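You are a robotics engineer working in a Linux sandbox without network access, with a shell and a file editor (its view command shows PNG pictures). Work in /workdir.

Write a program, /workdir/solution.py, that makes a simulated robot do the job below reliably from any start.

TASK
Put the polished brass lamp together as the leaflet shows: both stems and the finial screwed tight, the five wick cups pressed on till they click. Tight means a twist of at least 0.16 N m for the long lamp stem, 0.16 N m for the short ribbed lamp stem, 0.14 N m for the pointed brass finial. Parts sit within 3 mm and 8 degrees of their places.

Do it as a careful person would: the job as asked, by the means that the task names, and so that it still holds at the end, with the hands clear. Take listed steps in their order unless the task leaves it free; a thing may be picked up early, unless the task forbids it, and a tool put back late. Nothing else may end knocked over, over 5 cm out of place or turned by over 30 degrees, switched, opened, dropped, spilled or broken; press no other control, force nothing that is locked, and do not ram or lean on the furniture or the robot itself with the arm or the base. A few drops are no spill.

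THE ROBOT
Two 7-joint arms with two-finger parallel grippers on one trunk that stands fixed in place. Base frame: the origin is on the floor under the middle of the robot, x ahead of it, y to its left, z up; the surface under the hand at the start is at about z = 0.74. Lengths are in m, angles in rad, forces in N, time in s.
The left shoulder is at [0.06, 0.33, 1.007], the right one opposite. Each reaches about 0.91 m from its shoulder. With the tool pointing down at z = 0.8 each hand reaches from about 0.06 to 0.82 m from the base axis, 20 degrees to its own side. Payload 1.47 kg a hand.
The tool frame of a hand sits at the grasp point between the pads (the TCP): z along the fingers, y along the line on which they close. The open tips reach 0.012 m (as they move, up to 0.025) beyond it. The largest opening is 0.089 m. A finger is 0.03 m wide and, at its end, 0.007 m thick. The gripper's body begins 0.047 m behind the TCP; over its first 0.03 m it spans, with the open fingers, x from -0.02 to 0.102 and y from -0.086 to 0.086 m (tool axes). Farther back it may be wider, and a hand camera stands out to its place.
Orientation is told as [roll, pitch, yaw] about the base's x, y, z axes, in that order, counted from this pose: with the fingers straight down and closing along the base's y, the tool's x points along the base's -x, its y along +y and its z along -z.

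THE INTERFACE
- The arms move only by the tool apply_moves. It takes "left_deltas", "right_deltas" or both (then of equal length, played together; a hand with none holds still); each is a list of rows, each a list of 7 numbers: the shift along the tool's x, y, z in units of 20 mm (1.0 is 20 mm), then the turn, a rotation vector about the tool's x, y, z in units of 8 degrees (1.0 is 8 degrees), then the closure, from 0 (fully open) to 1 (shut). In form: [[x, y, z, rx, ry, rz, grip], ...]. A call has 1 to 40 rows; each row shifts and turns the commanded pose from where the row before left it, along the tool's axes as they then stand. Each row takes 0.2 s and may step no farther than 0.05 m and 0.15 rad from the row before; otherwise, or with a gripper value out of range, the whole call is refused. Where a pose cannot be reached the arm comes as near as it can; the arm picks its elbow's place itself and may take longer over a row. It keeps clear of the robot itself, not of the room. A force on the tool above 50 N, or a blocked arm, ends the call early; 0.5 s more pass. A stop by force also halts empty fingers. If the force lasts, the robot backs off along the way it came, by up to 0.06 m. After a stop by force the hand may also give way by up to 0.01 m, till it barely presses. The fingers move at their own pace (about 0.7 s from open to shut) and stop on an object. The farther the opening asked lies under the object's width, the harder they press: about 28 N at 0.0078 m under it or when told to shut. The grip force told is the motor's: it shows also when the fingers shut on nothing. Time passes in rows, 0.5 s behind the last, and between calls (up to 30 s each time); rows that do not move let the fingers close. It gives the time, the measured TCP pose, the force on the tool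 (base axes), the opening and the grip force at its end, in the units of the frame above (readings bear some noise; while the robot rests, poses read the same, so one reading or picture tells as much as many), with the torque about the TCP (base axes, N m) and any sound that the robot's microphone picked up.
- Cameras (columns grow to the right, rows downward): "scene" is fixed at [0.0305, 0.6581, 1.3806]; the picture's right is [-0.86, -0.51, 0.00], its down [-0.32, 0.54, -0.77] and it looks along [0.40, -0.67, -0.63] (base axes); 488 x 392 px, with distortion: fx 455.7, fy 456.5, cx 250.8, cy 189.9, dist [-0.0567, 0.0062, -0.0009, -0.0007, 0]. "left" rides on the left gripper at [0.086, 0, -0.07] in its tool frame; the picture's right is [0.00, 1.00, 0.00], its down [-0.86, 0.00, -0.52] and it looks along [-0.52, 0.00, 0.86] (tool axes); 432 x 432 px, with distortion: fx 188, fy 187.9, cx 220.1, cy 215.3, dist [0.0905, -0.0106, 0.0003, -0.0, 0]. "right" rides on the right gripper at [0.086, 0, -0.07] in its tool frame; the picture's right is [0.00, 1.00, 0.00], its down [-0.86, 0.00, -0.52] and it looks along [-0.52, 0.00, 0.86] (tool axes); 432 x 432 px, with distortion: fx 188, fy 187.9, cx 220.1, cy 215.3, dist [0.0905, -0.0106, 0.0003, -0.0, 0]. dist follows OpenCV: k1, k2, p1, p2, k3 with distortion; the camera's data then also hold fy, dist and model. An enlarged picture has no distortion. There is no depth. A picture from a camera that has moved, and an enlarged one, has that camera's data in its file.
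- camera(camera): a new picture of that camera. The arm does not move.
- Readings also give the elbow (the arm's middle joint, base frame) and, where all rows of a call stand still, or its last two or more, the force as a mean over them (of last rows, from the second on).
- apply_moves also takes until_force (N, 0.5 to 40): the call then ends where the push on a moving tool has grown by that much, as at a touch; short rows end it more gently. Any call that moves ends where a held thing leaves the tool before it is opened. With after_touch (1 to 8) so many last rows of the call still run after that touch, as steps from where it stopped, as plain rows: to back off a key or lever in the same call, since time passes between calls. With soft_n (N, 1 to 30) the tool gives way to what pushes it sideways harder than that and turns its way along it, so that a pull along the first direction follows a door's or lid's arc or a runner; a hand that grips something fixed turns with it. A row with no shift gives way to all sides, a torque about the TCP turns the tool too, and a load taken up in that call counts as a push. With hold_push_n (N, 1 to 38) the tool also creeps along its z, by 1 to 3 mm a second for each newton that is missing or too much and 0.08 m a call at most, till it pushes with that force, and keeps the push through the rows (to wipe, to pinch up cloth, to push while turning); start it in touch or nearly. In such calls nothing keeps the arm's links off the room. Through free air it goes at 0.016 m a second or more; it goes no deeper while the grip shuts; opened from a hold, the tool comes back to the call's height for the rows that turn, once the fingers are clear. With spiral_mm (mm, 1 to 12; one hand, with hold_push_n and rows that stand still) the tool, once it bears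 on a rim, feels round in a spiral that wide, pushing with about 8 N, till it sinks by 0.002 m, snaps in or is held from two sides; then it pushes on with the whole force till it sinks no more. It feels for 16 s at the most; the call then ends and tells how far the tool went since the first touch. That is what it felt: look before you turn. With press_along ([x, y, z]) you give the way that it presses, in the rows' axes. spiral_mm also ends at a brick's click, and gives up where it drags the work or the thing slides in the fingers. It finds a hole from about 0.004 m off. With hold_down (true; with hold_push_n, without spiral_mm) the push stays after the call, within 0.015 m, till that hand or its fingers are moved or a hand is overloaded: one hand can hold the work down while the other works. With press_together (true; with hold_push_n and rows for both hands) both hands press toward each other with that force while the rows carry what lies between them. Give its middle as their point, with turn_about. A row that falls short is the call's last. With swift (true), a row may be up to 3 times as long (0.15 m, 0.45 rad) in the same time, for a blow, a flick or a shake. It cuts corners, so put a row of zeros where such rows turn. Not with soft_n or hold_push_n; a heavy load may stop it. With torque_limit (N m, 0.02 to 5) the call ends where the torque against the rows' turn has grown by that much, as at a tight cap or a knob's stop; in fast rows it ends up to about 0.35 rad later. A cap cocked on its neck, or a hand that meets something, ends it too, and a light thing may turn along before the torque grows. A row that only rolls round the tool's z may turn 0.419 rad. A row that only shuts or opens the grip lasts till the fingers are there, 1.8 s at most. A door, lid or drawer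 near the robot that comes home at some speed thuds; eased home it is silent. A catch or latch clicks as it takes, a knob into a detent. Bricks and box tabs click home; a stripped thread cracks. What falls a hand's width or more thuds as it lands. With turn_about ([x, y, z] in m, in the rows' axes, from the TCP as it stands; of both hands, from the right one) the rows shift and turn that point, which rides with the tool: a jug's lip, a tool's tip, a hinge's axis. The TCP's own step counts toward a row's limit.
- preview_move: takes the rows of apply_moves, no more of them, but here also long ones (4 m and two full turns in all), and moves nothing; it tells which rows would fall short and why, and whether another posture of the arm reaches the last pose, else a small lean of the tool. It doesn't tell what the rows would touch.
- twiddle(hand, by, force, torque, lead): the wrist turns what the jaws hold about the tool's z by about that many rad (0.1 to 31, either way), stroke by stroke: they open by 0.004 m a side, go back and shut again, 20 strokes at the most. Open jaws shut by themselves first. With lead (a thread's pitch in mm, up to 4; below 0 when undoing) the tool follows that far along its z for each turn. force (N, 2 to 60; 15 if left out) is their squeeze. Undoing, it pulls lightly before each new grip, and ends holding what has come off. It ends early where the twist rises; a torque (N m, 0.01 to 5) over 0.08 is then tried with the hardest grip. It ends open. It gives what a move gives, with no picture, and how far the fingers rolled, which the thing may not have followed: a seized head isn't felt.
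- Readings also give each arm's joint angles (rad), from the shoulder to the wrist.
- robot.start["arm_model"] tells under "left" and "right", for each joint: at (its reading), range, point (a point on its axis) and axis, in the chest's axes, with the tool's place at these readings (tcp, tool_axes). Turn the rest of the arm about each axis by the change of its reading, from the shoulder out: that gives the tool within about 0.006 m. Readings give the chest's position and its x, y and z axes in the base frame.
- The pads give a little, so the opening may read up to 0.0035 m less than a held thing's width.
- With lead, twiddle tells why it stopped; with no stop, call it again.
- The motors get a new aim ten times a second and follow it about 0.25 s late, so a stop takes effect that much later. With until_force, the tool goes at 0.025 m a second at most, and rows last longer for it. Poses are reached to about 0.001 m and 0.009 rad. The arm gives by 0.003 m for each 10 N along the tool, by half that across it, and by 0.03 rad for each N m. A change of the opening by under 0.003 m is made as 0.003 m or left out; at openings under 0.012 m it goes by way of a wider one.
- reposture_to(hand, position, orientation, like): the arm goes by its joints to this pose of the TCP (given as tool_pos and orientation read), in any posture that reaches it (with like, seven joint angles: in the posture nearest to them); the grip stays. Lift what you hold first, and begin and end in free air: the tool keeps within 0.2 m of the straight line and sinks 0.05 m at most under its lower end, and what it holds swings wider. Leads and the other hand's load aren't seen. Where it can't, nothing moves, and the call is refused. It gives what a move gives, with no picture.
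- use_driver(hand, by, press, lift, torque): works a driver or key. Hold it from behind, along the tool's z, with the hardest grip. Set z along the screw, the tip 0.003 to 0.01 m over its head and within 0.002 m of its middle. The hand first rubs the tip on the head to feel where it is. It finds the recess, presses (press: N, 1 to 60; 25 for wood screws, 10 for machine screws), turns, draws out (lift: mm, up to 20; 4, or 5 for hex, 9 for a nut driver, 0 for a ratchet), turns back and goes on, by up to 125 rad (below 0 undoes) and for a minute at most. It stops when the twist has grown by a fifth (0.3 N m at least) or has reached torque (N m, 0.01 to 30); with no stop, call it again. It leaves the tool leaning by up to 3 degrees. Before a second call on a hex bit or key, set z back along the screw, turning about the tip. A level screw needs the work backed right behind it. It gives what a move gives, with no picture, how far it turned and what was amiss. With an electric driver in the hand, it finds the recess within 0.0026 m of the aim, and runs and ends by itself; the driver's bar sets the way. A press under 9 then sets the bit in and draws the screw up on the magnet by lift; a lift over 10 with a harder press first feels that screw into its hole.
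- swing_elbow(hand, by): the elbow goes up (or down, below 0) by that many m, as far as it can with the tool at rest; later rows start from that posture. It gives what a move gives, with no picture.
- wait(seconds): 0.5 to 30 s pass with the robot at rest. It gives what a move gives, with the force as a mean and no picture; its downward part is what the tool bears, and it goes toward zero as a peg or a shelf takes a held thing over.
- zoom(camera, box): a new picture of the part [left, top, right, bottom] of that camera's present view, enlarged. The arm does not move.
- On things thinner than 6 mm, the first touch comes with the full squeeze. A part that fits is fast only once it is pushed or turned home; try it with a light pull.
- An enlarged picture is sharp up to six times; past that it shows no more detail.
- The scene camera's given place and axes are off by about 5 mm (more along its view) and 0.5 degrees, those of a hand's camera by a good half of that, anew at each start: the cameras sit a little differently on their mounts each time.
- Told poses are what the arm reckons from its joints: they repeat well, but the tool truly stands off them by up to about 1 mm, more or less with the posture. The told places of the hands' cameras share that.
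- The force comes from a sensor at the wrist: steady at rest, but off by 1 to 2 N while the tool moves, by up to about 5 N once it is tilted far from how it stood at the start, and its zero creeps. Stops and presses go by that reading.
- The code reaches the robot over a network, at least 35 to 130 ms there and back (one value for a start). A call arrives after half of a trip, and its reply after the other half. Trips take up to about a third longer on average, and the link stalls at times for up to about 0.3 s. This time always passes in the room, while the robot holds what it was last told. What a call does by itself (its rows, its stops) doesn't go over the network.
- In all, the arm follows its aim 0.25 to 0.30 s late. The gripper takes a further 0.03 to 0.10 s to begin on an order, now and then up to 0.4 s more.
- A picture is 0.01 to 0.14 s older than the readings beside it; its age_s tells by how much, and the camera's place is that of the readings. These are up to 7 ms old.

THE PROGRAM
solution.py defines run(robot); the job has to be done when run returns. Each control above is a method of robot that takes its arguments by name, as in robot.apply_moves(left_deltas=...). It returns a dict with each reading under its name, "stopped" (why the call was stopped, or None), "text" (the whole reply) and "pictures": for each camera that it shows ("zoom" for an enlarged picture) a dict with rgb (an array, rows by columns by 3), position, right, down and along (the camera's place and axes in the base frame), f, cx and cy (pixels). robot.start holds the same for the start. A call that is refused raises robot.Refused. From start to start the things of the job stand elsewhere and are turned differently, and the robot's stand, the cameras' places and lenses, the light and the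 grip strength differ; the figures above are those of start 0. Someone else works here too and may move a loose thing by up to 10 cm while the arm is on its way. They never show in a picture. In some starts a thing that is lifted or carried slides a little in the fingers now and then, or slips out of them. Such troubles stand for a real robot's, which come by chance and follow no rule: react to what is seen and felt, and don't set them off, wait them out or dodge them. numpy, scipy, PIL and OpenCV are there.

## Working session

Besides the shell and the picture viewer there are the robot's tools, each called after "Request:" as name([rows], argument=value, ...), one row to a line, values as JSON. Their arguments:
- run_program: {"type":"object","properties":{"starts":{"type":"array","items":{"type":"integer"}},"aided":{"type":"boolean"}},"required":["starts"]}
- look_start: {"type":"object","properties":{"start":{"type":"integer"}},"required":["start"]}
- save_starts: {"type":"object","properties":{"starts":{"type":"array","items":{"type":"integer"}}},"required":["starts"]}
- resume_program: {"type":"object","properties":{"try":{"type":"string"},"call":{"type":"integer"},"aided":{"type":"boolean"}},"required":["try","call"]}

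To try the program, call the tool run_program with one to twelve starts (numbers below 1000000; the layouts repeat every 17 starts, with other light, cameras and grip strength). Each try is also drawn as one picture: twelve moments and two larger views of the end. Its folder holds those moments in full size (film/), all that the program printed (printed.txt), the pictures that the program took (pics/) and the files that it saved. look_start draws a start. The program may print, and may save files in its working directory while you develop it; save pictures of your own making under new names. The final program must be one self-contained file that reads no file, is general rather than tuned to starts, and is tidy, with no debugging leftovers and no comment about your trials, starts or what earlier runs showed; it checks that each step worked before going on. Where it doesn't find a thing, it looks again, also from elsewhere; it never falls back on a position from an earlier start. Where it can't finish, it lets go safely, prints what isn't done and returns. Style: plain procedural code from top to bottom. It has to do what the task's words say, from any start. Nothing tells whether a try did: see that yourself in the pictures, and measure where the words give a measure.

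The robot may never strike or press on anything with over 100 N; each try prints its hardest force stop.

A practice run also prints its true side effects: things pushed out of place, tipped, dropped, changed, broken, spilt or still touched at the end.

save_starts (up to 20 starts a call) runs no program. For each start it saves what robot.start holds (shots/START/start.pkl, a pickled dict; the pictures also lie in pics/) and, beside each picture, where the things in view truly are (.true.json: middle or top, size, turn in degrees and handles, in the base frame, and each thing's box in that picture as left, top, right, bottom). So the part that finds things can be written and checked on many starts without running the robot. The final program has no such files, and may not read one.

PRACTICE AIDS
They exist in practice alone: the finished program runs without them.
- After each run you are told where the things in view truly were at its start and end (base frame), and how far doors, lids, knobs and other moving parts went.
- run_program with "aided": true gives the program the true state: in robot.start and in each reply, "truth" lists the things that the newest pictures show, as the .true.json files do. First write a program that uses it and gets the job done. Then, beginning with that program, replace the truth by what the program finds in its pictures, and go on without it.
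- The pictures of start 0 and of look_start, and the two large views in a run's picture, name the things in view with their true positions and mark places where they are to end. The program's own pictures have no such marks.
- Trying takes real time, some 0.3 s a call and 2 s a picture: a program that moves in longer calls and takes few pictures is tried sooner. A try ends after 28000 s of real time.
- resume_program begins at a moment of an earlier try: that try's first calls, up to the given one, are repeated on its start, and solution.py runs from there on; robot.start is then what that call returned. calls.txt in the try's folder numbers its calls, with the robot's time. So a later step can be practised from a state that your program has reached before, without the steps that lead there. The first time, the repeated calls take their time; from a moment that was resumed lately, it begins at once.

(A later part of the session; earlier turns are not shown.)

```bash
cd /workdir/dev; cat s2_see.py s3_find.py
```

```text
# ---------------------------------------------------------------- pictures

CAMERA_PLACE = np.array([0.086, 0.0, -0.07])
CAMERA_AXES = np.array([[0.0, 1.0, 0.0], [-0.856, 0.0, -0.517], [-0.517, 0.0, 0.856]])
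WOOD_COLOUR = np.array([0.22, 0.33])
BRASS_YELLOW = 0.58


def colours(rgb):
    """Redness and yellowness of each pixel; neither depends on how bright the light is."""
    soft = cv2.GaussianBlur(rgb.astype(np.float32), (0, 0), 0.8) + 6
    return np.log(soft[..., 0] / soft[..., 1]), np.log(soft[..., 1] / soft[..., 2]), soft


def colour_cast(rgb):
    red, yellow, soft = colours(rgb)
    wood = (abs(red - WOOD_COLOUR[0]) < 0.13) & (abs(yellow - WOOD_COLOUR[1]) < 0.15) & (soft[..., 1] > 70)
    if wood.sum() < 1000:
        return np.zeros(2)
    return np.array([np.median(red[wood]), np.median(yellow[wood])]) - WOOD_COLOUR


def make_view(hand, picture, width):
    """Sorts the pixels of an undistorted picture into brass, background and unknown."""
    view = Record(hand=hand, told_place=np.array(picture["position"]), f=picture["f"],
                  told_axes=np.array([picture["right"], picture["down"], picture["along"]]),
                  lens=np.array([[picture["f"], 0, picture["cx"]], [0, picture["f"], picture["cy"]], [0, 0, 1]]))
    aim_view(view)
    red, yellow, soft = colours(picture["rgb"])
    red, yellow = red - state.cast[hand][0], yellow - state.cast[hand][1]
    brass = (yellow > BRASS_YELLOW) & (soft[..., 0] > 28)
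    view.blue = soft[..., 2].copy()
    view.cue = soft[..., 1] - np.float32(np.exp(BRASS_YELLOW + state.cast[hand][1])) * view.blue
    view.felt = (red > 0.36) & (yellow < 0.2) & (soft[..., 0] > 40)
    view.wood = (abs(red - WOOD_COLOUR[0]) < 0.1) & (abs(yellow - WOOD_COLOUR[1]) < 0.12) & (soft[..., 0] > 60)
    patches, count = ndimage.label(~brass & (soft[..., 1] > 195) & (red < 0.13))
    rim = ndimage.grey_dilation(patches, size=9) * (patches == 0)
    on_brass = np.bincount(rim[brass], minlength=count + 1) > 0.3 * np.bincount(rim.ravel(), minlength=count + 1)
    whole = cv2.morphologyEx(np.uint8(brass | (on_brass[patches] & (patches > 0))), cv2.MORPH_CLOSE,
                             cv2.getStructuringElement(cv2.MORPH_ELLIPSE, (7, 7)))
    view.glare = ndimage.binary_fill_holes(whole) & ~brass & ~view.felt
    view.label = brass.astype(np.uint8)
    view.hidden = picture["rgb"].max(2) == 0
    view.hidden = cv2.morphologyEx(view.hidden.astype(np.uint8), cv2.MORPH_OPEN, np.ones((9, 9), np.uint8))
    view.hidden = cv2.dilate(view.hidden, np.ones((5, 5), np.uint8))
    tip = tip_reach(width)
    boxes = [box_corners((-0.03, 0.02), (-0.1, 0.1), (-0.07, -0.043))]
    for side in (-1, 1):
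        boxes.append(box_corners((-0.018, 0.018), side * (width / 2 + np.array([-0.001, 0.016])), (-0.03, tip + 0.003)))
        boxes.append(box_corners((-0.018, 0.018), side * (width / 2 + np.array([-0.012, 0.045])), (-0.05, tip - 0.04)))
    for box in boxes:
        seen = (box - CAMERA_PLACE) @ CAMERA_AXES.T @ view.lens.T
        cv2.fillConvexPoly(view.hidden, cv2.convexHull(np.int32(seen[:, :2] / seen[:, 2:])), 1)
    view.hidden = view.hidden > 0
    view.label[view.glare | view.hidden] = UNKNOWN
    return view


def aim_view(view):
    """Corrects the told pose of the camera by what is known of its mount."""
    mount = state.mount[view.hand]
    view.place = view.told_place + mount[:3] @ view.told_axes
    view.axes = rot(mount[3:]).T @ view.told_axes
    view.matrix = view.lens @ view.axes


def stitch(tiles, f):
    """Joins enlarged pictures from one camera pose into one wide picture."""
    cx, cy, size = 1.05 * f, 1.05 * f, (int(2.1 * f), int(1.45 * f))
    canvas = np.zeros((size[1], size[0], 3), np.uint8)
    for tile in tiles:
        scale = f / tile["f"]
        warp = np.array([[scale, 0, cx - scale * tile["cx"]], [0, scale, cy - scale * tile["cy"]]])
        part = cv2.warpAffine(tile["rgb"], warp, size, borderMode=cv2.BORDER_REPLICATE)
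        inside = cv2.warpAffine(np.ones(tile["rgb"].shape[:2], np.uint8), warp, size, flags=cv2.INTER_NEAREST)
        fresh = (inside > 0) | ((cv2.dilate(inside, np.ones((9, 9), np.uint8)) > 0) & (canvas.max(2) == 0))
        canvas[fresh] = part[fresh]
    return {**tiles[0], "rgb": canvas, "f": f, "cx": cx, "cy": cy}


def project(view, points):
    seen = (points - view.place) @ view.matrix.T
    depth = np.maximum(seen[..., 2], 0.01)
    return seen[..., :2] / depth[..., None], depth


def sample(image, pixels, outside, smooth=False):
    return cv2.remap(image, pixels.astype(np.float32), None, cv2.INTER_LINEAR if smooth else cv2.INTER_NEAREST,
                     borderMode=cv2.BORDER_CONSTANT, borderValue=outside)


def in_sight(view, point):
    pixel, depth = project(view, point)
    column, row = np.round(pixel).astype(int)
    rows, columns = view.label.shape
    return 0 <= column < columns and 0 <= row < rows and depth > 0.03 and not view.hidden[row, column]


# ---------------------------------------------------------------- fitting outlines

def draw(view, thing, shift=0.0):
    """The silhouette of a thing: its mask, the mask's corner in the picture, and the corners of its pieces."""
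    points = corners_of(thing) + shift
    pixels = project(view, points)[0]
    size = np.array(view.label.shape[::-1])
    corner = np.clip(pixels.min(0) - 4, 0, size - 1).astype(int)
    far = np.clip(pixels.max(0) + 5, corner + 1, size).astype(int)
    mask = np.zeros((far - corner)[::-1], np.uint8)
    fine = np.int32((pixels - corner) * 16)
    hulls = []
    for start, end in zip(thing.shape.ends, thing.shape.ends[1:]):
        hulls.append(start + cv2.convexHull(fine[start:end], returnPoints=False).ravel())
        cv2.fillConvexPoly(mask, fine[hulls[-1]], 1, shift=4)
    return mask, corner, points, pixels, hulls


def window(image, mask, corner):
    return image[corner[1]:corner[1] + mask.shape[0], corner[0]:corner[0] + mask.shape[1]]


def rim_of(view, thing, shift):
    """Evenly spaced points on the edge of a silhouette, with their pixels and outward directions."""
    mask, corner, points, pixels, hulls = draw(view, thing, shift)
    first = np.concatenate(hulls)
    second = np.concatenate([np.append(hull[1:], hull[0]) for hull in hulls])
    along = pixels[second] - pixels[first]
    length = np.hypot(along[:, 0], along[:, 1]) + 1e-9
    total = np.cumsum(length)
    marks = np.arange(0, total[-1], 0.0015 * view.f / project(view, middle_of(thing))[1])
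    k = np.searchsorted(total, marks)
    share = (1 - (total[k] - marks) / length[k])[:, None]
    points = points[first[k]] * (1 - share) + points[second[k]] * share
    pixels, depth = project(view, points)
    outward = along[k, ::-1] * [1, -1] / length[k, None]
    free = sample(mask, (pixels + 2 * outward - corner)[None], 1)[0] == 0
    return points[free], pixels[free], outward[free], depth[free]


def find_edges(view, pixels, outward, reach):
    """How many pixels outward of each rim point the brass ends; NaN where no edge is within reach."""
    steps = np.arange(-reach - 1, reach + 2)
    label = sample(view.label, pixels[:, None] + steps[:, None] * outward[:, None], UNKNOWN)
    inner, outer = label == BRASS, label == BACKGROUND
    edge = inner[:, :-3] & inner[:, 1:-2] & outer[:, 2:-1] & outer[:, 3:]
    places = steps[1:-2] + 0.5
    offset = places[np.where(edge, abs(places), 1e3).argmin(1)]
    near = offset[:, None] + np.arange(-2.5, 3)
    cue = sample(view.cue, pixels[:, None] + near[..., None] * outward[:, None], 0, smooth=True)
    level = np.clip((cue - cue[:, -1:]) / np.maximum(cue[:, :1] - cue[:, -1:], 1), 0, 1)
    offset = offset - 3 + level.sum(1)
    centre = slice(reach - 1, reach + 4)
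    judged = (label[:, centre] != UNKNOWN).all(1) & ~inner[:, reach + 1:reach + 5].all(1)
    blue = sample(view.blue, pixels[:, None] + (offset[:, None] + np.arange(0, 8))[..., None] * outward[:, None], 0)
    glaring = blue[:, :4].max(1) > 1.15 * blue[:, 5:].max(1) + 10
    return np.where(edge.any(1) & ~glaring, offset, np.nan), judged & ~glaring


def fit(thing, views, spread, slack=0.0006, reach=0.006, frame=np.eye(3)):
    """Moves a copy of the thing until its outline meets the edges of the brass in all views.

    spread tells how far it may shift along and turn about the axes of frame; slack, how far each
    camera may stand off its pose. The copy tells the share of its rim that was met (match), the
    length of that rim (seen) and where each view alone would put its middle (sightings).
    """
    start, thing = thing, copy_of(thing)
    views = [view for view in views if in_sight(view, middle_of(thing))] or views
    extra = np.zeros((len(views), 3))
    stiffness = np.diag(1 / np.concatenate([spread, np.tile([slack, slack, 0.0002], len(views))]))
    stiffness[:3, :3] = stiffness[:3, :3] @ frame.T
    stiffness[3:6, 3:6] = stiffness[3:6, 3:6] @ frame.T
    for reach in np.geomspace(reach, 0.0015, 5 + int(reach / 0.0015)):
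        middle = middle_of(thing)
        rows = [stiffness]
        gaps = [-stiffness @ np.concatenate([middle - middle_of(start), rotvec(thing.R @ start.R.T), extra.ravel()])]
        met, judged_count, weights = 0, 0, np.zeros(len(views))
        for k, view in enumerate(views):
            shift = extra[k, :2] @ view.axes[:2]
            points, pixels, outward, depth = rim_of(view, thing, shift)
            if len(points) == 0:
                continue
            offset, judged = find_edges(view, pixels, outward, int(reach * view.f / depth.mean()) + 3)
            normal = outward @ view.matrix[:2] - (outward * pixels).sum(1)[:, None] * view.matrix[2]
            scale = np.linalg.norm(normal, axis=1)
            normal /= scale[:, None]
            gap = offset * depth / scale - extra[k, 2]
            found = np.isfinite(gap)
            close = found & (abs(np.nan_to_num(gap)) < 0.0004 + 0.5 * depth / scale)
            met, judged_count, weights[k] = met + close.sum(), judged_count + (judged | close).sum(), close.sum()
            block = np.zeros((found.sum(), len(stiffness)))
            block[:, :3] = normal[found]
            block[:, 3:6] = np.cross(points[found] - shift - middle, normal[found])
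            block[:, 6 + 3 * k:8 + 3 * k] = normal[found] @ view.axes[:2].T
            block[:, 8 + 3 * k] = 1
            weight = 1 / np.sqrt(1 + (gap[found] / (0.3 * reach)) ** 2) / 0.0006
            rows.append(block * weight[:, None])
            gaps.append(gap[found] * weight)
        rows, gaps = np.vstack(rows), np.concatenate(gaps)
        step = np.linalg.solve(rows.T @ rows, rows.T @ gaps)
        thing.R = rot(step[3:6]) @ thing.R
        thing.p = middle + step[:3] - thing.R @ thing.shape.middle
        extra += step[6:].reshape(-1, 3)
    thing.match, thing.seen = met / max(judged_count, 1), met * 0.0015
    thing.sightings = [Record(view=view, shift=more[:2] @ view.axes[:2], growth=more[2], weight=weight)
                       for view, more, weight in zip(views, extra, weights)]
    return thing


# ---------------------------------------------------------------- finding the parts

FREE = [0.008, 0.008, 0.008, 0.3, 0.3, 0.3]
LEVEL = [0.008, 0.008, 0.0002, 0.002, 0.002, 0.3]
# Where along its axis a part is thickest.
WAIST = {"long": 0.039, "short": 0.028, "finial": 0.0235, "cup": 0.02, "bead": 0.01}
THICKNESS = {"foot": 0.066, "dish": 0.062, "bowl": 0.036}


def overhead(view, image, height):
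    """Lays a mask of the picture out on the map, as if all that it shows lay at this height."""
    cells = np.column_stack([[0, MAP_CELL, 0], [MAP_CELL, 0, 0], np.append(MAP_CORNER, height) - view.place])
    flat = cv2.warpPerspective(image.astype(np.uint8), view.matrix @ cells, MAP_SIZE[::-1],
                               flags=cv2.INTER_NEAREST | cv2.WARP_INVERSE_MAP)
    steep = np.zeros(MAP_SIZE, np.uint8)
    row, column = to_cells(view.place)
    cv2.circle(steep, (int(column), int(row)), int(1.7 * (view.place[2] - height) / MAP_CELL), 1, -1)
    return flat & steep


def disc(radius):
    size = 2 * int(round(radius / MAP_CELL)) + 1
    return cv2.getStructuringElement(cv2.MORPH_ELLIPSE, (size, size))


def largest_patch(mask):
    patches = ndimage.label(mask)[0]
    return (patches == np.bincount(patches[patches > 0], minlength=2).argmax()) & (patches > 0)


def map_ground(views):
    """Maps the bare table, the felt board, and whatever else stands there, such as the leaflet."""
    top = state.table_height + BOARD_THICKNESS
    felt = sum(overhead(view, view.felt & ~view.hidden, top) for view in views)
    wood = sum(overhead(view, view.wood & ~view.hidden, state.table_height) for view in views)
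    felt = largest_patch(cv2.morphologyEx(np.uint8(felt > 2 * wood), cv2.MORPH_OPEN, disc(0.004)))
    board = np.zeros(MAP_SIZE, np.uint8)
    if felt.any():
        cv2.fillConvexPoly(board, np.int32(cv2.boxPoints(cv2.minAreaRect(cv2.findNonZero(np.uint8(felt)))).round()), 1)
    brass = sum(overhead(view, (view.label == BRASS) | view.glare, state.table_height) for view in views)
    looks = sum(overhead(view, ~view.hidden, state.table_height) for view in views)
    bare = cv2.morphologyEx(np.uint8(wood > 0.3 * looks), cv2.MORPH_OPEN, disc(0.004)) | board
    bare = largest_patch(cv2.morphologyEx(bare, cv2.MORPH_CLOSE, disc(0.006)))
    gaps, count = ndimage.label(cv2.morphologyEx(np.uint8(~bare), cv2.MORPH_OPEN, disc(0.02)))
    other = (ndimage.mean(brass > 0.5 * looks, gaps, np.arange(count + 1)) < 0.4)[gaps] & (gaps > 0)
    other = cv2.morphologyEx(np.uint8(other), cv2.MORPH_CLOSE, disc(0.03)) > 0
    state.table = ~other
    # What is neither table, board nor brass counts as a steep bank that rises away from the robot.
    other[:to_cells([0.4, 0])[0]] = False
    behind = np.cumsum(np.cumsum(other, axis=0) > 0, axis=0) * MAP_CELL
    bank = np.where(behind > 0, np.minimum(0.02 + 2.2 * behind, 0.28), 0)
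    state.table &= behind == 0
    set_ground(state.table_height + BOARD_THICKNESS * board, bank)


def set_ground(floor, bank):
    state.floor, state.bank = floor, bank
    state.ground = np.maximum(ndimage.maximum_filter(floor, 3), state.table_height + ndimage.maximum_filter(bank, 7))
    state.wide_ground = ndimage.maximum_filter(state.ground, int(2 * LINK_RADIUS / MAP_CELL))


def cover(view, things, margin=0.002):
    """The pixels that these things take up."""
    taken = np.zeros(view.label.shape, np.uint8)
    for thing in things:
        mask, corner = draw(view, thing)[:2]
        window(taken, mask, corner)[...] |= mask
    size = 2 * int(margin * view.f / (view.place[2] - state.table_height) + 1) + 1
    return cv2.dilate(taken, np.ones((size, size), np.uint8)) > 0


def explained(thing, views):
    """The area of brass, not yet taken, that a thing accounts for, less a fine for background inside it."""
    shifts = {id(sighting.view): sighting.shift for sighting in getattr(thing, "sightings", [])}
    area = 0.0
    for view in views:
        mask, corner = draw(view, thing, shifts.get(id(view), 0.0))[:2]
        area += float((window(view.worth, mask, corner) * mask).sum()) * (project(view, thing.p)[1] / view.f) ** 2
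    return area


def guesses(kind, point, views):
    """The likeliest ways in which a part of this kind could rest with its thickest place above the point."""
    turns = np.arange(6) * FIFTH / 6 if len(state.shapes[kind].pieces) > 6 and kind not in WAIST else [0]
    ways = [(0, 0, turns, 2)]
    if kind in WAIST:
        ways.append((LYING_TILT[kind], WAIST[kind], np.arange(16) * np.pi / 8, 6 if kind == "cup" else 3))
    if kind in ("cup", "dish", "bowl", "ring"):
        ways.append((np.pi, 0, turns, 1))
    for tilt, waist, turns, count in ways:
        things = []
        for angle in turns:
            R = rot(UP * angle) @ rot([0, tilt, 0])
            things.append(new_thing(kind, point - waist * R[:, 2], R))
            things[-1].p[2] += state.floor[to_cells(point)] - corners_of(things[-1])[:, 2].min()
        yield from sorted(things, key=lambda thing: -explained(thing, views))[:count]


def recognise(point, thickness, views, kinds, slack):
    """The part that best accounts for the brass around the point, or None."""
    views = sorted([view for view in views if in_sight(view, point)], key=lambda view: norm(view.place - point))[:5]
    best = None
    for kind in kinds:
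        if not 0.45 < thickness / THICKNESS.get(kind, 0.015) < 2.2:
            continue
        for guess in guesses(kind, point, views[:3]):
            thing = fit(guess, views, FREE, slack, reach=0.008)
            if thing.match < 0.4 or thing.seen < 0.04:
                continue
            thing = fit(thing, views, FREE, slack, reach=0.003)
            sunk = state.table_height - corners_of(thing)[:, 2].min() > 0.003 + 2 * slack
            thing.area = explained(thing, views) * thing.match * (1 if thing.R[2, 2] > -0.7 else 0.9)
            if thing.match > 0.65 and not sunk and thing.area > (best.area if best else 1e-4):
                best = thing
    return best


def settle_level(thing, views, slack):
    """Refits a part that stands flat on the board or the table as standing exactly so."""
    level = min((state.table_height, state.table_height + BOARD_THICKNESS), key=lambda z: abs(z - thing.p[2]))
    if tilt_of(thing) > 0.15 or abs(level - thing.p[2]) > 0.005:
        return copy_of(thing, level=False)
    guess = copy_of(thing, p=np.append(middle_of(thing)[:2], level), R=rot(UP * yaw_of(thing)))
    flat = fit(guess, views, LEVEL, slack, reach=0.003)
    return copy_of(flat, level=True) if flat.seen > 0.9 * thing.seen else copy_of(thing, level=False)


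def find_things(views, known, kinds, slack):
    """Parts of these kinds in the views, beside the known ones."""
    found, tried = [], np.zeros(MAP_SIZE, np.uint8)
    height = state.table_height + 0.02
    for view in views:
        view.taken = cover(view, known)
    while True:
        votes, looks = 0, 0
        for view in views:
            brass = ((view.label == BRASS) | view.glare) & ~view.taken & ~view.hidden
            view.worth = brass.astype(np.int8) - 2 * (view.label == BACKGROUND).astype(np.int8)
            votes = votes + overhead(view, brass, height)
            looks = looks + overhead(view, ~view.hidden & ~view.taken, height)
        unexplained = (votes > 0.6 * looks) & state.table & (tried == 0)
        thickness = cv2.distanceTransform(np.uint8(unexplained), cv2.DIST_L2, 5) * MAP_CELL
        if thickness.max() < 0.007:
            return found
        row, column = np.unravel_index(cv2.GaussianBlur(thickness, (0, 0), 1.5).argmax(), MAP_SIZE)
        point = np.append(MAP_CORNER + MAP_CELL * np.array([row, column]), height)
        thing = recognise(point, thickness.max(), views, kinds, slack)
        cv2.circle(tried, (int(column), int(row)), int(thickness.max() / MAP_CELL) + 1, 1, -1)
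        if thing:
            found.append(settle_level(fit(thing, views, FREE, slack, reach=0.004), views, slack))
            for view in views:
                view.taken |= cover(view, found[-1:], 0.002 + slack)


def calibrate(things, views):
    """Finds how the cameras sit on their mounts, so that all views agree on where the things are."""
    index = {id(view): k for k, view in enumerate(views)}
    sightings = [(k, index[id(s.view)], s.view.axes @ (middle_of(thing) + s.shift - s.view.place))
                 for k, thing in enumerate(things) for s in thing.sightings if s.weight > 40]
    which, where, rays = (np.array(column) for column in zip(*sightings))
    middles = np.array([middle_of(thing) for thing in things])
    flat = [k for k, thing in enumerate(things) if thing.level]
    above_table = np.array([middles[k, 2] - state.table_height for k in flat])

    def misfit(x):
        mounts, table = dict(zip(HANDS, x[:12].reshape(2, 6))), x[12]
        moved, wobble = np.split(x[13:].reshape(-1, 3), [len(things)])
        places = np.array([view.told_place + mounts[view.hand][:3] @ view.told_axes for view in views]) + wobble
        axes = np.array([rot(mounts[view.hand][3:]).T @ view.told_axes for view in views])
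        seen = np.einsum("nij,nj->ni", axes[where], (middles + moved)[which] - places[where])
        off = seen[:, :2] - rays[:, :2] * seen[:, 2:] / rays[:, 2:]
        return np.concatenate([off.ravel() / 0.0003, wobble.ravel() / 0.0005, [table / 0.001],
                               x[:12] / np.tile([0.003, 0.003, 0.006] + [0.006] * 3, 2),
                               ((middles + moved)[flat, 2] - above_table - TABLE_HEIGHT - table) / 0.0004,
                               moved.ravel() / 0.02])

    x = least_squares(misfit, np.zeros(13 + 3 * len(things) + 3 * len(views)), loss="soft_l1", f_scale=2.0,
                      x_scale=0.001).x
    state.mount, state.table_height = dict(zip(HANDS, x[:12].reshape(2, 6))), TABLE_HEIGHT + x[12]
    for view in views:
        aim_view(view)
    note('calib', len(rays), np.sqrt(np.mean(misfit(x)[:2*len(rays)]**2))*0.3, mm(x[:13]))
```

```bash
cd /workdir/dev; cat s4_move.py s5_look.py
```

```text
# ---------------------------------------------------------------- planning moves

FULL_OPENING = 0.089
TURNING_LIMIT = 2.75
# Within these joint angles the arm stays free to move on.
COMFORT = np.array([2.6, 3.2, 2.6, 3.2, 2.6, 3.2, 3.2])
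PARK_JOINTS = [-0.56, -0.55, 0.0, 2.25, 0.0, 1.45, -0.56]


def tool_frame(yaw, lean=0.0):
    """Fingers down with the camera looking towards yaw; a positive lean raises the camera's side."""
    return rot(UP * yaw) @ FINGERS_DOWN @ rot([0, lean, 0])


def split_frame(R):
    """The yaw of a tool frame, and its lean as a rotation vector in the tool's axes."""
    axis = np.cross(-R[2], UP)
    lean = axis / max(norm(axis), 1e-9) * np.arctan2(norm(axis), -R[2, 2])
    level = R @ rot(-lean) @ FINGERS_DOWN.T
    return float(np.arctan2(level[1, 0], level[0, 0])), lean


def line(start, goal, laps=0, step=0.04, turn=0.13):
    """Poses from start to goal. The yaw goes the short way round, and so many whole laps more."""
    (yaw, lean), (last_yaw, last_lean) = split_frame(start[1]), split_frame(goal[1])
    swing = wrap(last_yaw - yaw) + 2 * np.pi * laps
    count = int(max(norm(goal[0] - start[0]) / step, np.hypot(swing, norm(last_lean - lean)) / turn)) + 1
    return [(start[0] + s * (goal[0] - start[0]),
             rot(UP * (yaw + s * swing)) @ FINGERS_DOWN @ rot(lean + s * (last_lean - lean)))
            for s in np.linspace(0, 1, count + 1)]


def backed_off(pose, distance):
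    return pose[0] - distance * pose[1][:, 2], pose[1]


def raised(pose, height):
    return pose[0] + height * UP, pose[1]


def read_arm(hand):
    model, start = state.robot.start["arm_model"][hand], state.robot.start
    chest, chest_axes = np.array(start["chest position"]), np.array(start["chest axes"])
    axes = np.array(model["axis"]) @ chest_axes
    return Record(at=np.array(model["at"]), range=np.array(model["range"]), tcp=chest + model["tcp"] @ chest_axes,
                  points=chest + model["point"] @ chest_axes, axes=axes / np.linalg.norm(axes, axis=1)[:, None],
                  tool=(model["tool_axes"] @ chest_axes).T)


def posture(hand, joints):
    """The pose of the tool, and a point and the axis of each joint."""
    arm = state.arms[hand]
    R, shift, points, axes = np.eye(3), np.zeros(3), np.empty((7, 3)), np.empty((7, 3))
    for k, change in enumerate(joints - arm.at):
        points[k], axes[k] = R @ arm.points[k] + shift, R @ arm.axes[k]
        R = R @ rot(arm.axes[k] * change)
        shift = points[k] - R @ arm.points[k]
    return R @ arm.tcp + shift, R @ arm.tool, points, axes


def track(hand, joints, pose):
    """The joint angles with which the arm follows to a nearby pose, and points on its links; or None."""
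    limits = np.clip(state.arms[hand].range, -COMFORT[:, None], COMFORT[:, None])
    before = joints
    for _ in range(6):
        p, R, points, axes = posture(hand, joints)
        error = np.concatenate([pose[0] - p, rotvec(pose[1] @ R.T)])
        if norm(error) < 0.001:
            outside = np.maximum(limits[:, 0] + 0.06 - joints, joints - limits[:, 1] + 0.06)
            if ((outside > 0) & (abs(joints - limits.mean(1)) > abs(before - limits.mean(1)) + 0.02)).any():
                return None
            links = np.vstack([np.linspace(points[3], points[5], 7), (points[5] + points[6]) / 2, points[6]])
            return (joints, links) if abs(joints - before).max() < 0.7 and norm(points[5] - points[0]) < 0.641 else None
        jacobian = np.vstack([np.cross(axes, p - points).T, axes.T])
        joints = joints + jacobian.T @ np.linalg.solve(jacobian @ jacobian.T + 1e-6 * np.eye(6), error)
    return None


def box_skin(x, y, z, spacing):
    grid = np.meshgrid(*[np.linspace(*ends, int(abs(ends[1] - ends[0]) / spacing) + 2) for ends in (x, y, z)])
    outer = np.ones(grid[0].shape, bool)
    outer[1:-1, 1:-1, 1:-1] = False
    return np.stack(grid, -1)[outer]


def gripper_skin(width, held=None):
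    """Points on the gripper and on what it holds, in the tool's axes, and the room that each needs."""
    tip, half = tip_reach(width), width / 2
    finger = np.vstack([box_skin((-0.015, 0.015), (half, half + 0.007), (tip - 0.009, tip), 0.0035),
                        box_skin((-0.015, 0.015), (half, half + 0.013), (tip - 0.048, tip - 0.009), 0.006)])
    knuckle = np.linspace([0, half + 0.016, tip - 0.046], [0, 0.059 + 0.3 * width, -0.044], 6)
    knuckle = np.vstack([knuckle + [x, 0, 0] for x in (-0.013, 0, 0.013)])
    body = box_skin((-0.019, 0.019), (-0.05, 0.05), (-0.15, -0.048), 0.011)
    body[:, 0] *= np.interp(body[:, 2], [-0.15, -0.048], [2, 1])
    body = np.vstack([body, knuckle, knuckle * [1, -1, 1],
                      box_skin((0.073, 0.104), (-0.014, 0.014), (-0.096, -0.058), 0.009),
                      np.linspace([0.075, 0, -0.085], [0.035, 0, -0.115], 6),
                      box_skin((-0.058, -0.034), (-0.02, 0.02), (-0.125, -0.085), 0.012)])
    near = np.vstack([finger, finger * [1, -1, 1]])
    if held:
        near = np.vstack([near, held.shape.skin[::len(held.shape.skin) // 400 + 1] @ held.R.T + held.p])
    return Record(points=np.vstack([near, body]), padding=np.repeat([0, 0.004], [len(near), len(body)]))


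def obstacles(without=None, more=()):
    things = [thing for thing in [*state.loose, state.lamp, *more] if thing and thing is not without]
    return cKDTree(np.vstack([np.zeros((1, 3))] + [thing.shape.skin @ thing.R.T + thing.p for thing in things]))


def room_at(pose, skin, tree, lift=0.0005, most=0.02):
    """How far the gripper stays from the parts; below zero if it isn't at least lift above the ground."""
    points = skin.points @ pose[1].T + pose[0]
    if (points[:, 2] - skin.padding - state.ground[to_cells(points)]).min() < lift:
        return -1.0
    near = ((points > tree.mins - 0.025) & (points < tree.maxes + 0.025)).all(1)
    return (tree.query(points[near], distance_upper_bound=most + 0.004)[0] - skin.padding[near]).min(initial=most)


def follows(hand, joints, poses, tree, skin=None, room=0.0):
    """The joint angles after these poses; None if the arm can't follow or comes too near something."""
    for pose in poses:
        result = track(hand, joints, pose)
        if result is None:
            return None
        joints, links = result
        if (links[:, 2] - LINK_RADIUS < state.wide_ground[to_cells(links)]).any():
            return None
        if np.isfinite(tree.query(links, distance_upper_bound=LINK_RADIUS + 0.008)[0]).any():
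            return None
        if skin and room_at(pose, skin, tree, room, room) < room:
            return None
    return joints


def ways(start, goal, low):
    """Lists of places to pass between two poses, the simplest first. A load is kept low where it can be."""
    (a, _), (b, _) = start, goal
    centre = state.lamp.p if state.lamp else b
    for height in (0.0, 0.04, 0.09):
        if low and b[2] > a[2] + height + 0.05 and norm((a - centre)[:2]) > 0.17:
            away = (a - centre) * [1, 1, 0]
            stage = centre * [1, 1, 0] + 0.16 * away / norm(away)
            yield [a + height * UP, stage + (a[2] + height) * UP, stage + b[2] * UP]
    top = max(a[2], b[2])
    for height in (top, top + 0.04, top - 0.06, top + 0.09, top - 0.12, top + 0.15, top - 0.17, top + 0.22):
        if min(a[2], b[2]) < height < 1.14 or height == top:
            yield [np.append(a[:2], height), np.append(b[:2], height)]
    detours = [np.append(centre[:2], top) + 0.19 * heading(angle) for angle in np.arange(8) * np.pi / 4]
    for via in sorted(detours, key=lambda via: norm(via - a) + norm(via - b))[:4]:
        yield [np.append(a[:2], top), via, np.append(b[:2], top)]


def route(hand, joints, start, goal, skin, tree, low=False):
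    """Legs (pose, laps) that take the hand clear of everything to the goal, and the joint angles there."""
    room = min(0.018, room_at(start, skin, tree, -1) - 0.002, room_at(goal, skin, tree, 0.005) - 0.002)
    if room_at(goal, skin, tree, 0.005) < 0.005 or not within_reach(hand, goal):
        return None
    shoulder = state.arms[hand].points[0]
    bearing = [np.arctan2(*(pose[0] - 0.25 * pose[1][:, 2] - shoulder)[1::-1]) for pose in (start, goal)]
    yaws = [split_frame(pose[1])[0] for pose in (start, goal)]
    winding = SIDE[hand] * (joints[6] + joints[4] * np.cos(joints[5])) + wrap(yaws[1] - yaws[0]) - wrap(bearing[1] - bearing[0])
    # The hand either changes its lean on the way across, or crosses with its fingers straight down.
    turns = [(start[1], goal[1])]
    if max(start[1][2, 2], goal[1][2, 2]) > -0.9:
        turns.append((tool_frame(yaws[0]), tool_frame(yaws[1])))
    for laps in sorted((-1, 0, 1), key=lambda laps: abs(winding + 2 * np.pi * laps))[:2]:
        if abs(winding + 2 * np.pi * laps) > 4.2:
            break
        for places in ways(start, goal, low):
            for before, after in turns:
                turn_at = 1 if len(places) < 3 or norm(places[1] - places[0]) > 0.05 else 2
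                legs = [((place, before if k < turn_at else after), laps * (k == turn_at))
                        for k, place in enumerate(places)] + [(goal, 0)]
                now, here = joints, start
                for pose, more in legs:
                    now = follows(hand, now, line(here, pose, more, 0.025, 0.2)[1:], tree, skin, max(room, 0.002))
                    here = pose
                    if now is None:
                        break
                else:
                    return legs, now
    return None


def within_reach(hand, pose):
    """A quick test that the wrist is neither too far from the shoulder nor too near it."""
    wrist = pose[0] - 0.247 * pose[1][:, 2] - state.arms[hand].points[0]
    along = wrist @ pose[1][:, 2]
    return 0.19 < np.hypot(along, norm(wrist - along * pose[1][:, 2]) - 0.076) < 0.639


# ---------------------------------------------------------------- moving

def call(name, **arguments):
    reply = getattr(state.robot, name)(**arguments)
    state.reading.update(reply)
    return reply


def reading(hand, name):
    return np.array(state.reading[f"{hand}_{name}"])


def pose_of(hand):
    roll, pitch, yaw = reading(hand, "orientation")
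    return reading(hand, "tool_pos"), rot([0, 0, yaw]) @ rot([0, pitch, 0]) @ rot([roll, 0, 0]) @ FINGERS_DOWN


def winding_of(hand):
    """The angle of the last joint, counted so that it falls while the hand turns clockwise."""
    return SIDE[hand] * float(reading(hand, "joint angles")[6])


def opening_of(hand):
    return float(reading(hand, "grip_width"))


def rows_along(hand, poses):
    return [[*map(float, R.T @ (q - p) / 0.02), *map(float, rotvec(R.T @ S) / np.radians(8)), state.closure[hand]]
            for (p, R), (q, S) in zip(poses, poses[1:])]


def drive(hand, rows, **options):
    """Plays the rows. Tells whether the call was stopped; raises Retry if the load is lost on the way."""
    for first in range(0, len(rows), 40):
        reply = call("apply_moves", **{hand + "_deltas": rows[first:first + 40]}, **options)
        if state.held[hand] and opening_of(hand) < 0.6 * state.held[hand].width:
            kind, state.held[hand] = state.held[hand].kind, None
            raise Retry(f"the {kind} slipped out of the fingers", pose_of(hand)[0])
        if reply["stopped"]:
            return True
    return False


def glide(hand, goal, laps=0, step=0.04, **options):
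    return drive(hand, rows_along(hand, line(pose_of(hand), goal, laps, step)), **options)


def pause(hand, rows=2, **options):
    return drive(hand, [[0, 0, 0, 0, 0, 0, state.closure[hand]]] * rows, **options)


def settle(hand, goal, within=0.0004):
    """Corrects the pose until it reads as asked."""
    for _ in range(4):
        p, R = pose_of(hand)
        if norm(p - goal[0]) < within and norm(rotvec(R.T @ goal[1])) < 0.008:
            return
        glide(hand, goal)


def set_opening(hand, width):
    state.closure[hand] = float(np.clip(1 - width / FULL_OPENING, 0, 1))
    pause(hand, 1)


def previewed(hand, poses):
    """Asks the robot whether it could follow; it also knows where its own body is."""
    rows = rows_along(hand, poses)
    try:
        reply = state.robot.preview_move(**{hand + "_deltas": rows})
    except state.robot.Refused:
        return True
    note('preview', [(k, str(v)[:200]) for k, v in reply.items() if 'short' in k]) if any('fall short' in k for k in reply) else 0
    return not any("fall short" in key for key in reply)


def preview_poses(hand, legs, then=()):
    poses = [pose_of(hand)]
    for pose, laps in [*legs, *((pose, 0) for pose in then)]:
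        poses += line(poses[-1], pose, laps, 0.15, 0.6)[1:]
    return poses


def go(hand, legs):
    for pose, laps in legs:
        p, R = pose_of(hand)
        if laps or norm(p - pose[0]) > 0.003 or norm(rotvec(R.T @ pose[1])) > 0.02:
            if glide(hand, pose, laps, 0.03 if state.held[hand] else 0.04):
                raise Retry("the arm met something on its way", pose_of(hand)[0])
    state.parked[hand] = False
    if norm(pose_of(hand)[0] - legs[-1][0][0]) > 0.015:
        raise Retry("the arm fell short")


def route_from_here(hand, goal, tree=None):
    skin = gripper_skin(opening_of(hand), state.held[hand])
    return route(hand, reading(hand, "joint angles"), pose_of(hand), goal, skin, tree or obstacles(),
                 low=state.held[hand] is not None)


def travel(hand, goals):
    """Goes to the first of the goals that can be reached and tells which it was, or None."""
    tree = obstacles()
    for k, goal in enumerate(goals):
        found = route_from_here(hand, goal, tree)
        if found and previewed(hand, preview_poses(hand, found[0])):
            go(hand, found[0])
            return k
    return None


def park_pose(hand, yaw=np.pi):
    return np.array([0.33, SIDE[hand] * 0.5, 1.07]), tool_frame(yaw)


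def way_out(hand, joints, start, skin, tree):
    yaw = split_frame(start[1])[0]
    return any(route(hand, joints, start, park_pose(hand, yaw), skin, tree) for yaw in (np.pi, yaw))


def park(hand):
    """Takes the hand up and out to its own side, and there puts the arm into its freest posture."""
    if state.parked[hand]:
        return
    p, R = pose_of(hand)
    yaw = split_frame(R)[0]
    goals = [park_pose(hand, yaw) for yaw in (np.pi, yaw, yaw + 1, yaw - 1)]
    goals += [(np.append(p[:2] + [0, SIDE[hand] * aside], 1.13), R) for aside in (0.2, 0.1, 0)]
    reached = travel(hand, goals)
    if reached is None:
        raise Retry(f"the {hand} hand found no way out")
    if reached > 0 or drifted(hand, 0.3):
        try:
            call("reposture_to", hand=hand, position=park_pose(hand)[0].tolist(), orientation=[0, 0, np.pi],
                 like=PARK_JOINTS)
        except state.robot.Refused:
            if reached > 3:
                raise Retry(f"the {hand} hand found no way out")
        note('reposture', hand, reached, reading(hand, 'joint angles'))
    state.parked[hand] = True


def drifted(hand, limit):
    """Whether the upper arm has turned about itself, as it does little by little on long ways."""
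    return abs(reading(hand, "joint angles")[2]) > limit


def take_turn(hand):
    park(HANDS[hand == "left"])


def freshen():
    for hand in HANDS:
        if drifted(hand, 0.8) and not state.held[hand]:
            park(hand)
# ---------------------------------------------------------------- looking

# Places of the left hand from which to survey the table: x, y, z, yaw, lean. The right hand mirrors them.
STATIONS = [(0.32, 0.31, 1.04, 0.5, 0.0), (0.31, 0.09, 1.04, 0.0, 0.0), (0.54, 0.12, 1.05, 0.2, 0.0),
            (0.47, 0.14, 1.04, np.pi, 0.0), (0.5, 0.32, 1.05, -np.pi / 2, -0.3)]


def zoom(hand, box):
    return state.robot.zoom(camera=hand, box=[float(edge) for edge in box])["pictures"]["zoom"]


def panorama(hand):
    """A sharp, wide view of all that the hand's camera sees beside the fingers."""
    size = state.robot.start["pictures"][hand]["rgb"].shape[1] / 3
    tiles = [zoom(hand, np.array([i, j, i + 1, j + 1]) * size) for j in range(2) for i in range(3)]
    picture = stitch(tiles, 560.0)
    if hand not in state.cast:
        state.cast[hand] = colour_cast(picture["rgb"])
    return make_view(hand, picture, opening_of(hand))


def close_up(hand, thing, margin):
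    """An enlarged view of a thing and a margin around it."""
    camera = state.robot.start["pictures"][hand]
    p, R = pose_of(hand)
    seen = ((corners_of(thing) - p) @ R - CAMERA_PLACE) @ CAMERA_AXES.T
    flat = seen[:, :2] / np.maximum(seen[:, 2:], 0.02)
    flat *= 1 + camera["dist"][0] * np.minimum((flat ** 2).sum(1), 2)[:, None]
    pixels, size = flat * camera["f"] + [camera["cx"], camera["cy"]], camera["rgb"].shape[1]
    half = np.clip(np.ptp(pixels, axis=0).max() / 2 + margin * camera["f"] / seen[:, 2].mean(), size / 12, size / 2)
    centre = np.clip((pixels.min(0) + pixels.max(0)) / 2, half, size - half)
    view = make_view(hand, zoom(hand, [*(centre - half), *(centre + half)]), opening_of(hand))
    if state.held[hand] and thing.kind != state.held[hand].kind:
        load = cover(view, [in_world(hand, state.held[hand])], 0.008)
        view.hidden |= load
        view.label[load] = UNKNOWN
    return view


def in_world(hand, held):
    p, R = pose_of(hand)
    return copy_of(held, p=p + R @ held.p, R=R @ held.R)


def in_tool(pose, thing):
    return copy_of(thing, p=(thing.p - pose[0]) @ pose[1], R=pose[1].T @ thing.R)


def absence(thing, views):
    """The share of a thing's silhouette that shows background."""
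    bare, whole = 0, 0
    for view in views:
        mask, corner = draw(view, thing)[:2]
        label = window(view.label, mask, corner)[mask > 0]
        bare, whole = bare + (label == BACKGROUND).sum(), whole + (~window(view.hidden, mask, corner)[mask > 0]).sum()
    return bare / whole if whole > 50 else 0.0


def survey_views(hand):
    take_turn(hand)
    for x, y, z, yaw, lean in STATIONS:
        goals = [(np.array([x, SIDE[hand] * y, z + more]), tool_frame(SIDE[hand] * (yaw + aside), lean))
                 for more in (0, 0.06) for aside in (0, 0.4, -0.4)]
        if travel(hand, goals) is not None:
            pause(hand, 1)
            yield panorama(hand)


def views_around(hand, place, height, count):
    """Wide views of a place from several sides."""
    take_turn(hand)
    views, yaw = [], split_frame(pose_of(hand)[1])[0]
    way = -np.sign(winding_of(hand)) or 1
    for k in range(count):
        goals = [(np.append(place[:2], state.table_height + height + more) - back * heading(angle), tool_frame(angle))
                 for more, back in ((0, 0.02), (0.07, 0.05), (0, 0.13), (0.16, 0.02))
                 for angle in yaw + way * k * 2 * np.pi / max(count, 3) + np.array([0, 0.5, -0.5])]
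        if travel(hand, goals) is not None:
            pause(hand, 1)
            views.append(panorama(hand))
    return views


def still_needed():
    mounted = [part.kind for part in state.mounted]
    return {kind: count - mounted.count(kind) for kind, count in COUNTS.items() if count > mounted.count(kind)}


def missing():
    loose = [thing.kind for thing in state.loose] + [held.kind for held in state.held.values() if held]
    return [kind for kind, count in still_needed().items() if loose.count(kind) < count]


def keep_best(things):
    """No more parts of a kind than there can be; the earlier ones in the list are preferred."""
    return [thing for kind, count in still_needed().items() for thing in [t for t in things if t.kind == kind][:count]]


def first_survey():
    """Finds the ground and the parts, and on the way how the cameras sit on their mounts."""
    views = [view for hand in HANDS for view in survey_views(hand)]
    map_ground(views)
    plain = find_things(views, [], ["foot", "dish", "bowl", "cup", "bead"], 0.003)
    plain = [thing for thing in plain if thing.level and thing.match > 0.7]
    if len(plain) < 2:
        raise Stuck("the parts were not found")
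    calibrate(plain, views)
    map_ground(views)
    things = sorted(find_things(views, [], list(COUNTS), 0.001), key=lambda thing: -thing.match)
    state.loose = keep_best(things)
    middle = np.mean([thing.p for thing in state.loose], axis=0)
    for hand in HANDS[::-1]:
        views += views_around(hand, np.array([middle[0], middle[1] + SIDE[hand] * 0.08]), 0.18, 3)
    for _ in range(2):
        state.loose = [settle_level(fit(thing, views, FREE, 0.0015, 0.004), views, 0.0015) for thing in state.loose]
        calibrate([thing for thing in state.loose if thing.match > 0.7], views)
    state.loose = [settle_level(fit(thing, views, FREE, reach=0.003), views, 0.0006) for thing in state.loose]
    state.loose = [thing for thing in state.loose if thing.match > 0.6]
    take_stock(views)


def locate_lamp(views, radius=0.0):
    """Refits the lamp as it now stands, searching within the radius if it isn't where it was."""
    lamp = state.lamp
    kinds = [part.kind for part in state.mounted]
    count = 1 if "ring" not in kinds else 4 if kinds.count("cup") in (0, 5) else 20
    shifts = [np.array([x, y, 0]) for x in np.arange(-3, 4) * 0.035 for y in np.arange(-3, 4) * 0.035]
    for shift in sorted([shift for shift in shifts if norm(shift) <= radius], key=norm):
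        best = fit(copy_of(lamp, p=lamp.p + shift), views, [0.03, 0.03] + LEVEL[2:], 0.0003, 0.02 if radius else 0.006)
        if best.match < 0.8 and absence(best, views) < 0.2:
            turned = [copy_of(best, R=rot(UP * k * FIFTH / 4) @ best.R) for k in range(count)]
            best = max([best] + [fit(guess, views, LEVEL, 0.0003, 0.01) for guess in turned], key=lambda t: t.seen)
        best = fit(best, views, LEVEL, 0.0003, 0.002)
        note('lamp', mm(best.p - lamp.p)[:2], 'yaw', yaw_of(best) - yaw_of(lamp), 'm', best.match, best.seen, 'abs', absence(best, views), err(best))
        if best.match > 0.55 and best.seen > 0.1 and absence(best, views) < 0.08:
            state.lamp = copy_of(best, p=np.append(best.p[:2], lamp.p[2]), R=rot(UP * yaw_of(best)), sightings=[])
            return True
    return False


def take_stock(views):
    """Brings the list of loose parts up to date with what the views show."""
    if state.lamp and absence(state.lamp, views) > 0.1:
        locate_lamp(views, 0.13)
    kept = [thing for thing in state.loose if absence(thing, views) < 0.2]
    found = find_things(views, kept + [state.lamp] * bool(state.lamp), list(still_needed()), 0.001)
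    seen = [thing for thing in kept if any(in_sight(view, middle_of(thing)) for view in views)]
    unseen = [thing for thing in kept if all(thing is not other for other in seen)]
    state.loose = [copy_of(thing, sightings=[]) for thing in keep_best(seen + found + unseen)]
    for foot in [thing for thing in state.loose if thing.kind == "foot" and thing.level]:
        state.loose = [thing for thing in state.loose if thing is not foot]
        state.lamp, state.mounted = foot, [new_thing("foot", np.zeros(3), np.eye(3))]
    note('stock', [(t.kind, middle_of(t), round(np.degrees(tilt_of(t))), t.level, t.match) for t in (found if len(kept) < 14 else state.loose)], 'missing', missing())


def nearest_hand(place):
    return "left" if place[1] > 0 else "right"


def search(place):
    """Looks again around the place and, if something is still missing, all over the table."""
    if place is not None:
        hand = nearest_hand(place) if abs(place[1]) > 0.1 or all(state.parked.values()) else \
            HANDS[state.parked["left"]]
        views = views_around(hand, place, 0.24, 2)
        if views:
            take_stock(views)
    for hand in sorted(HANDS, key=lambda hand: state.parked[hand]):
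        if missing():
            views = list(survey_views(hand))
            if views:
                take_stock(views)
```

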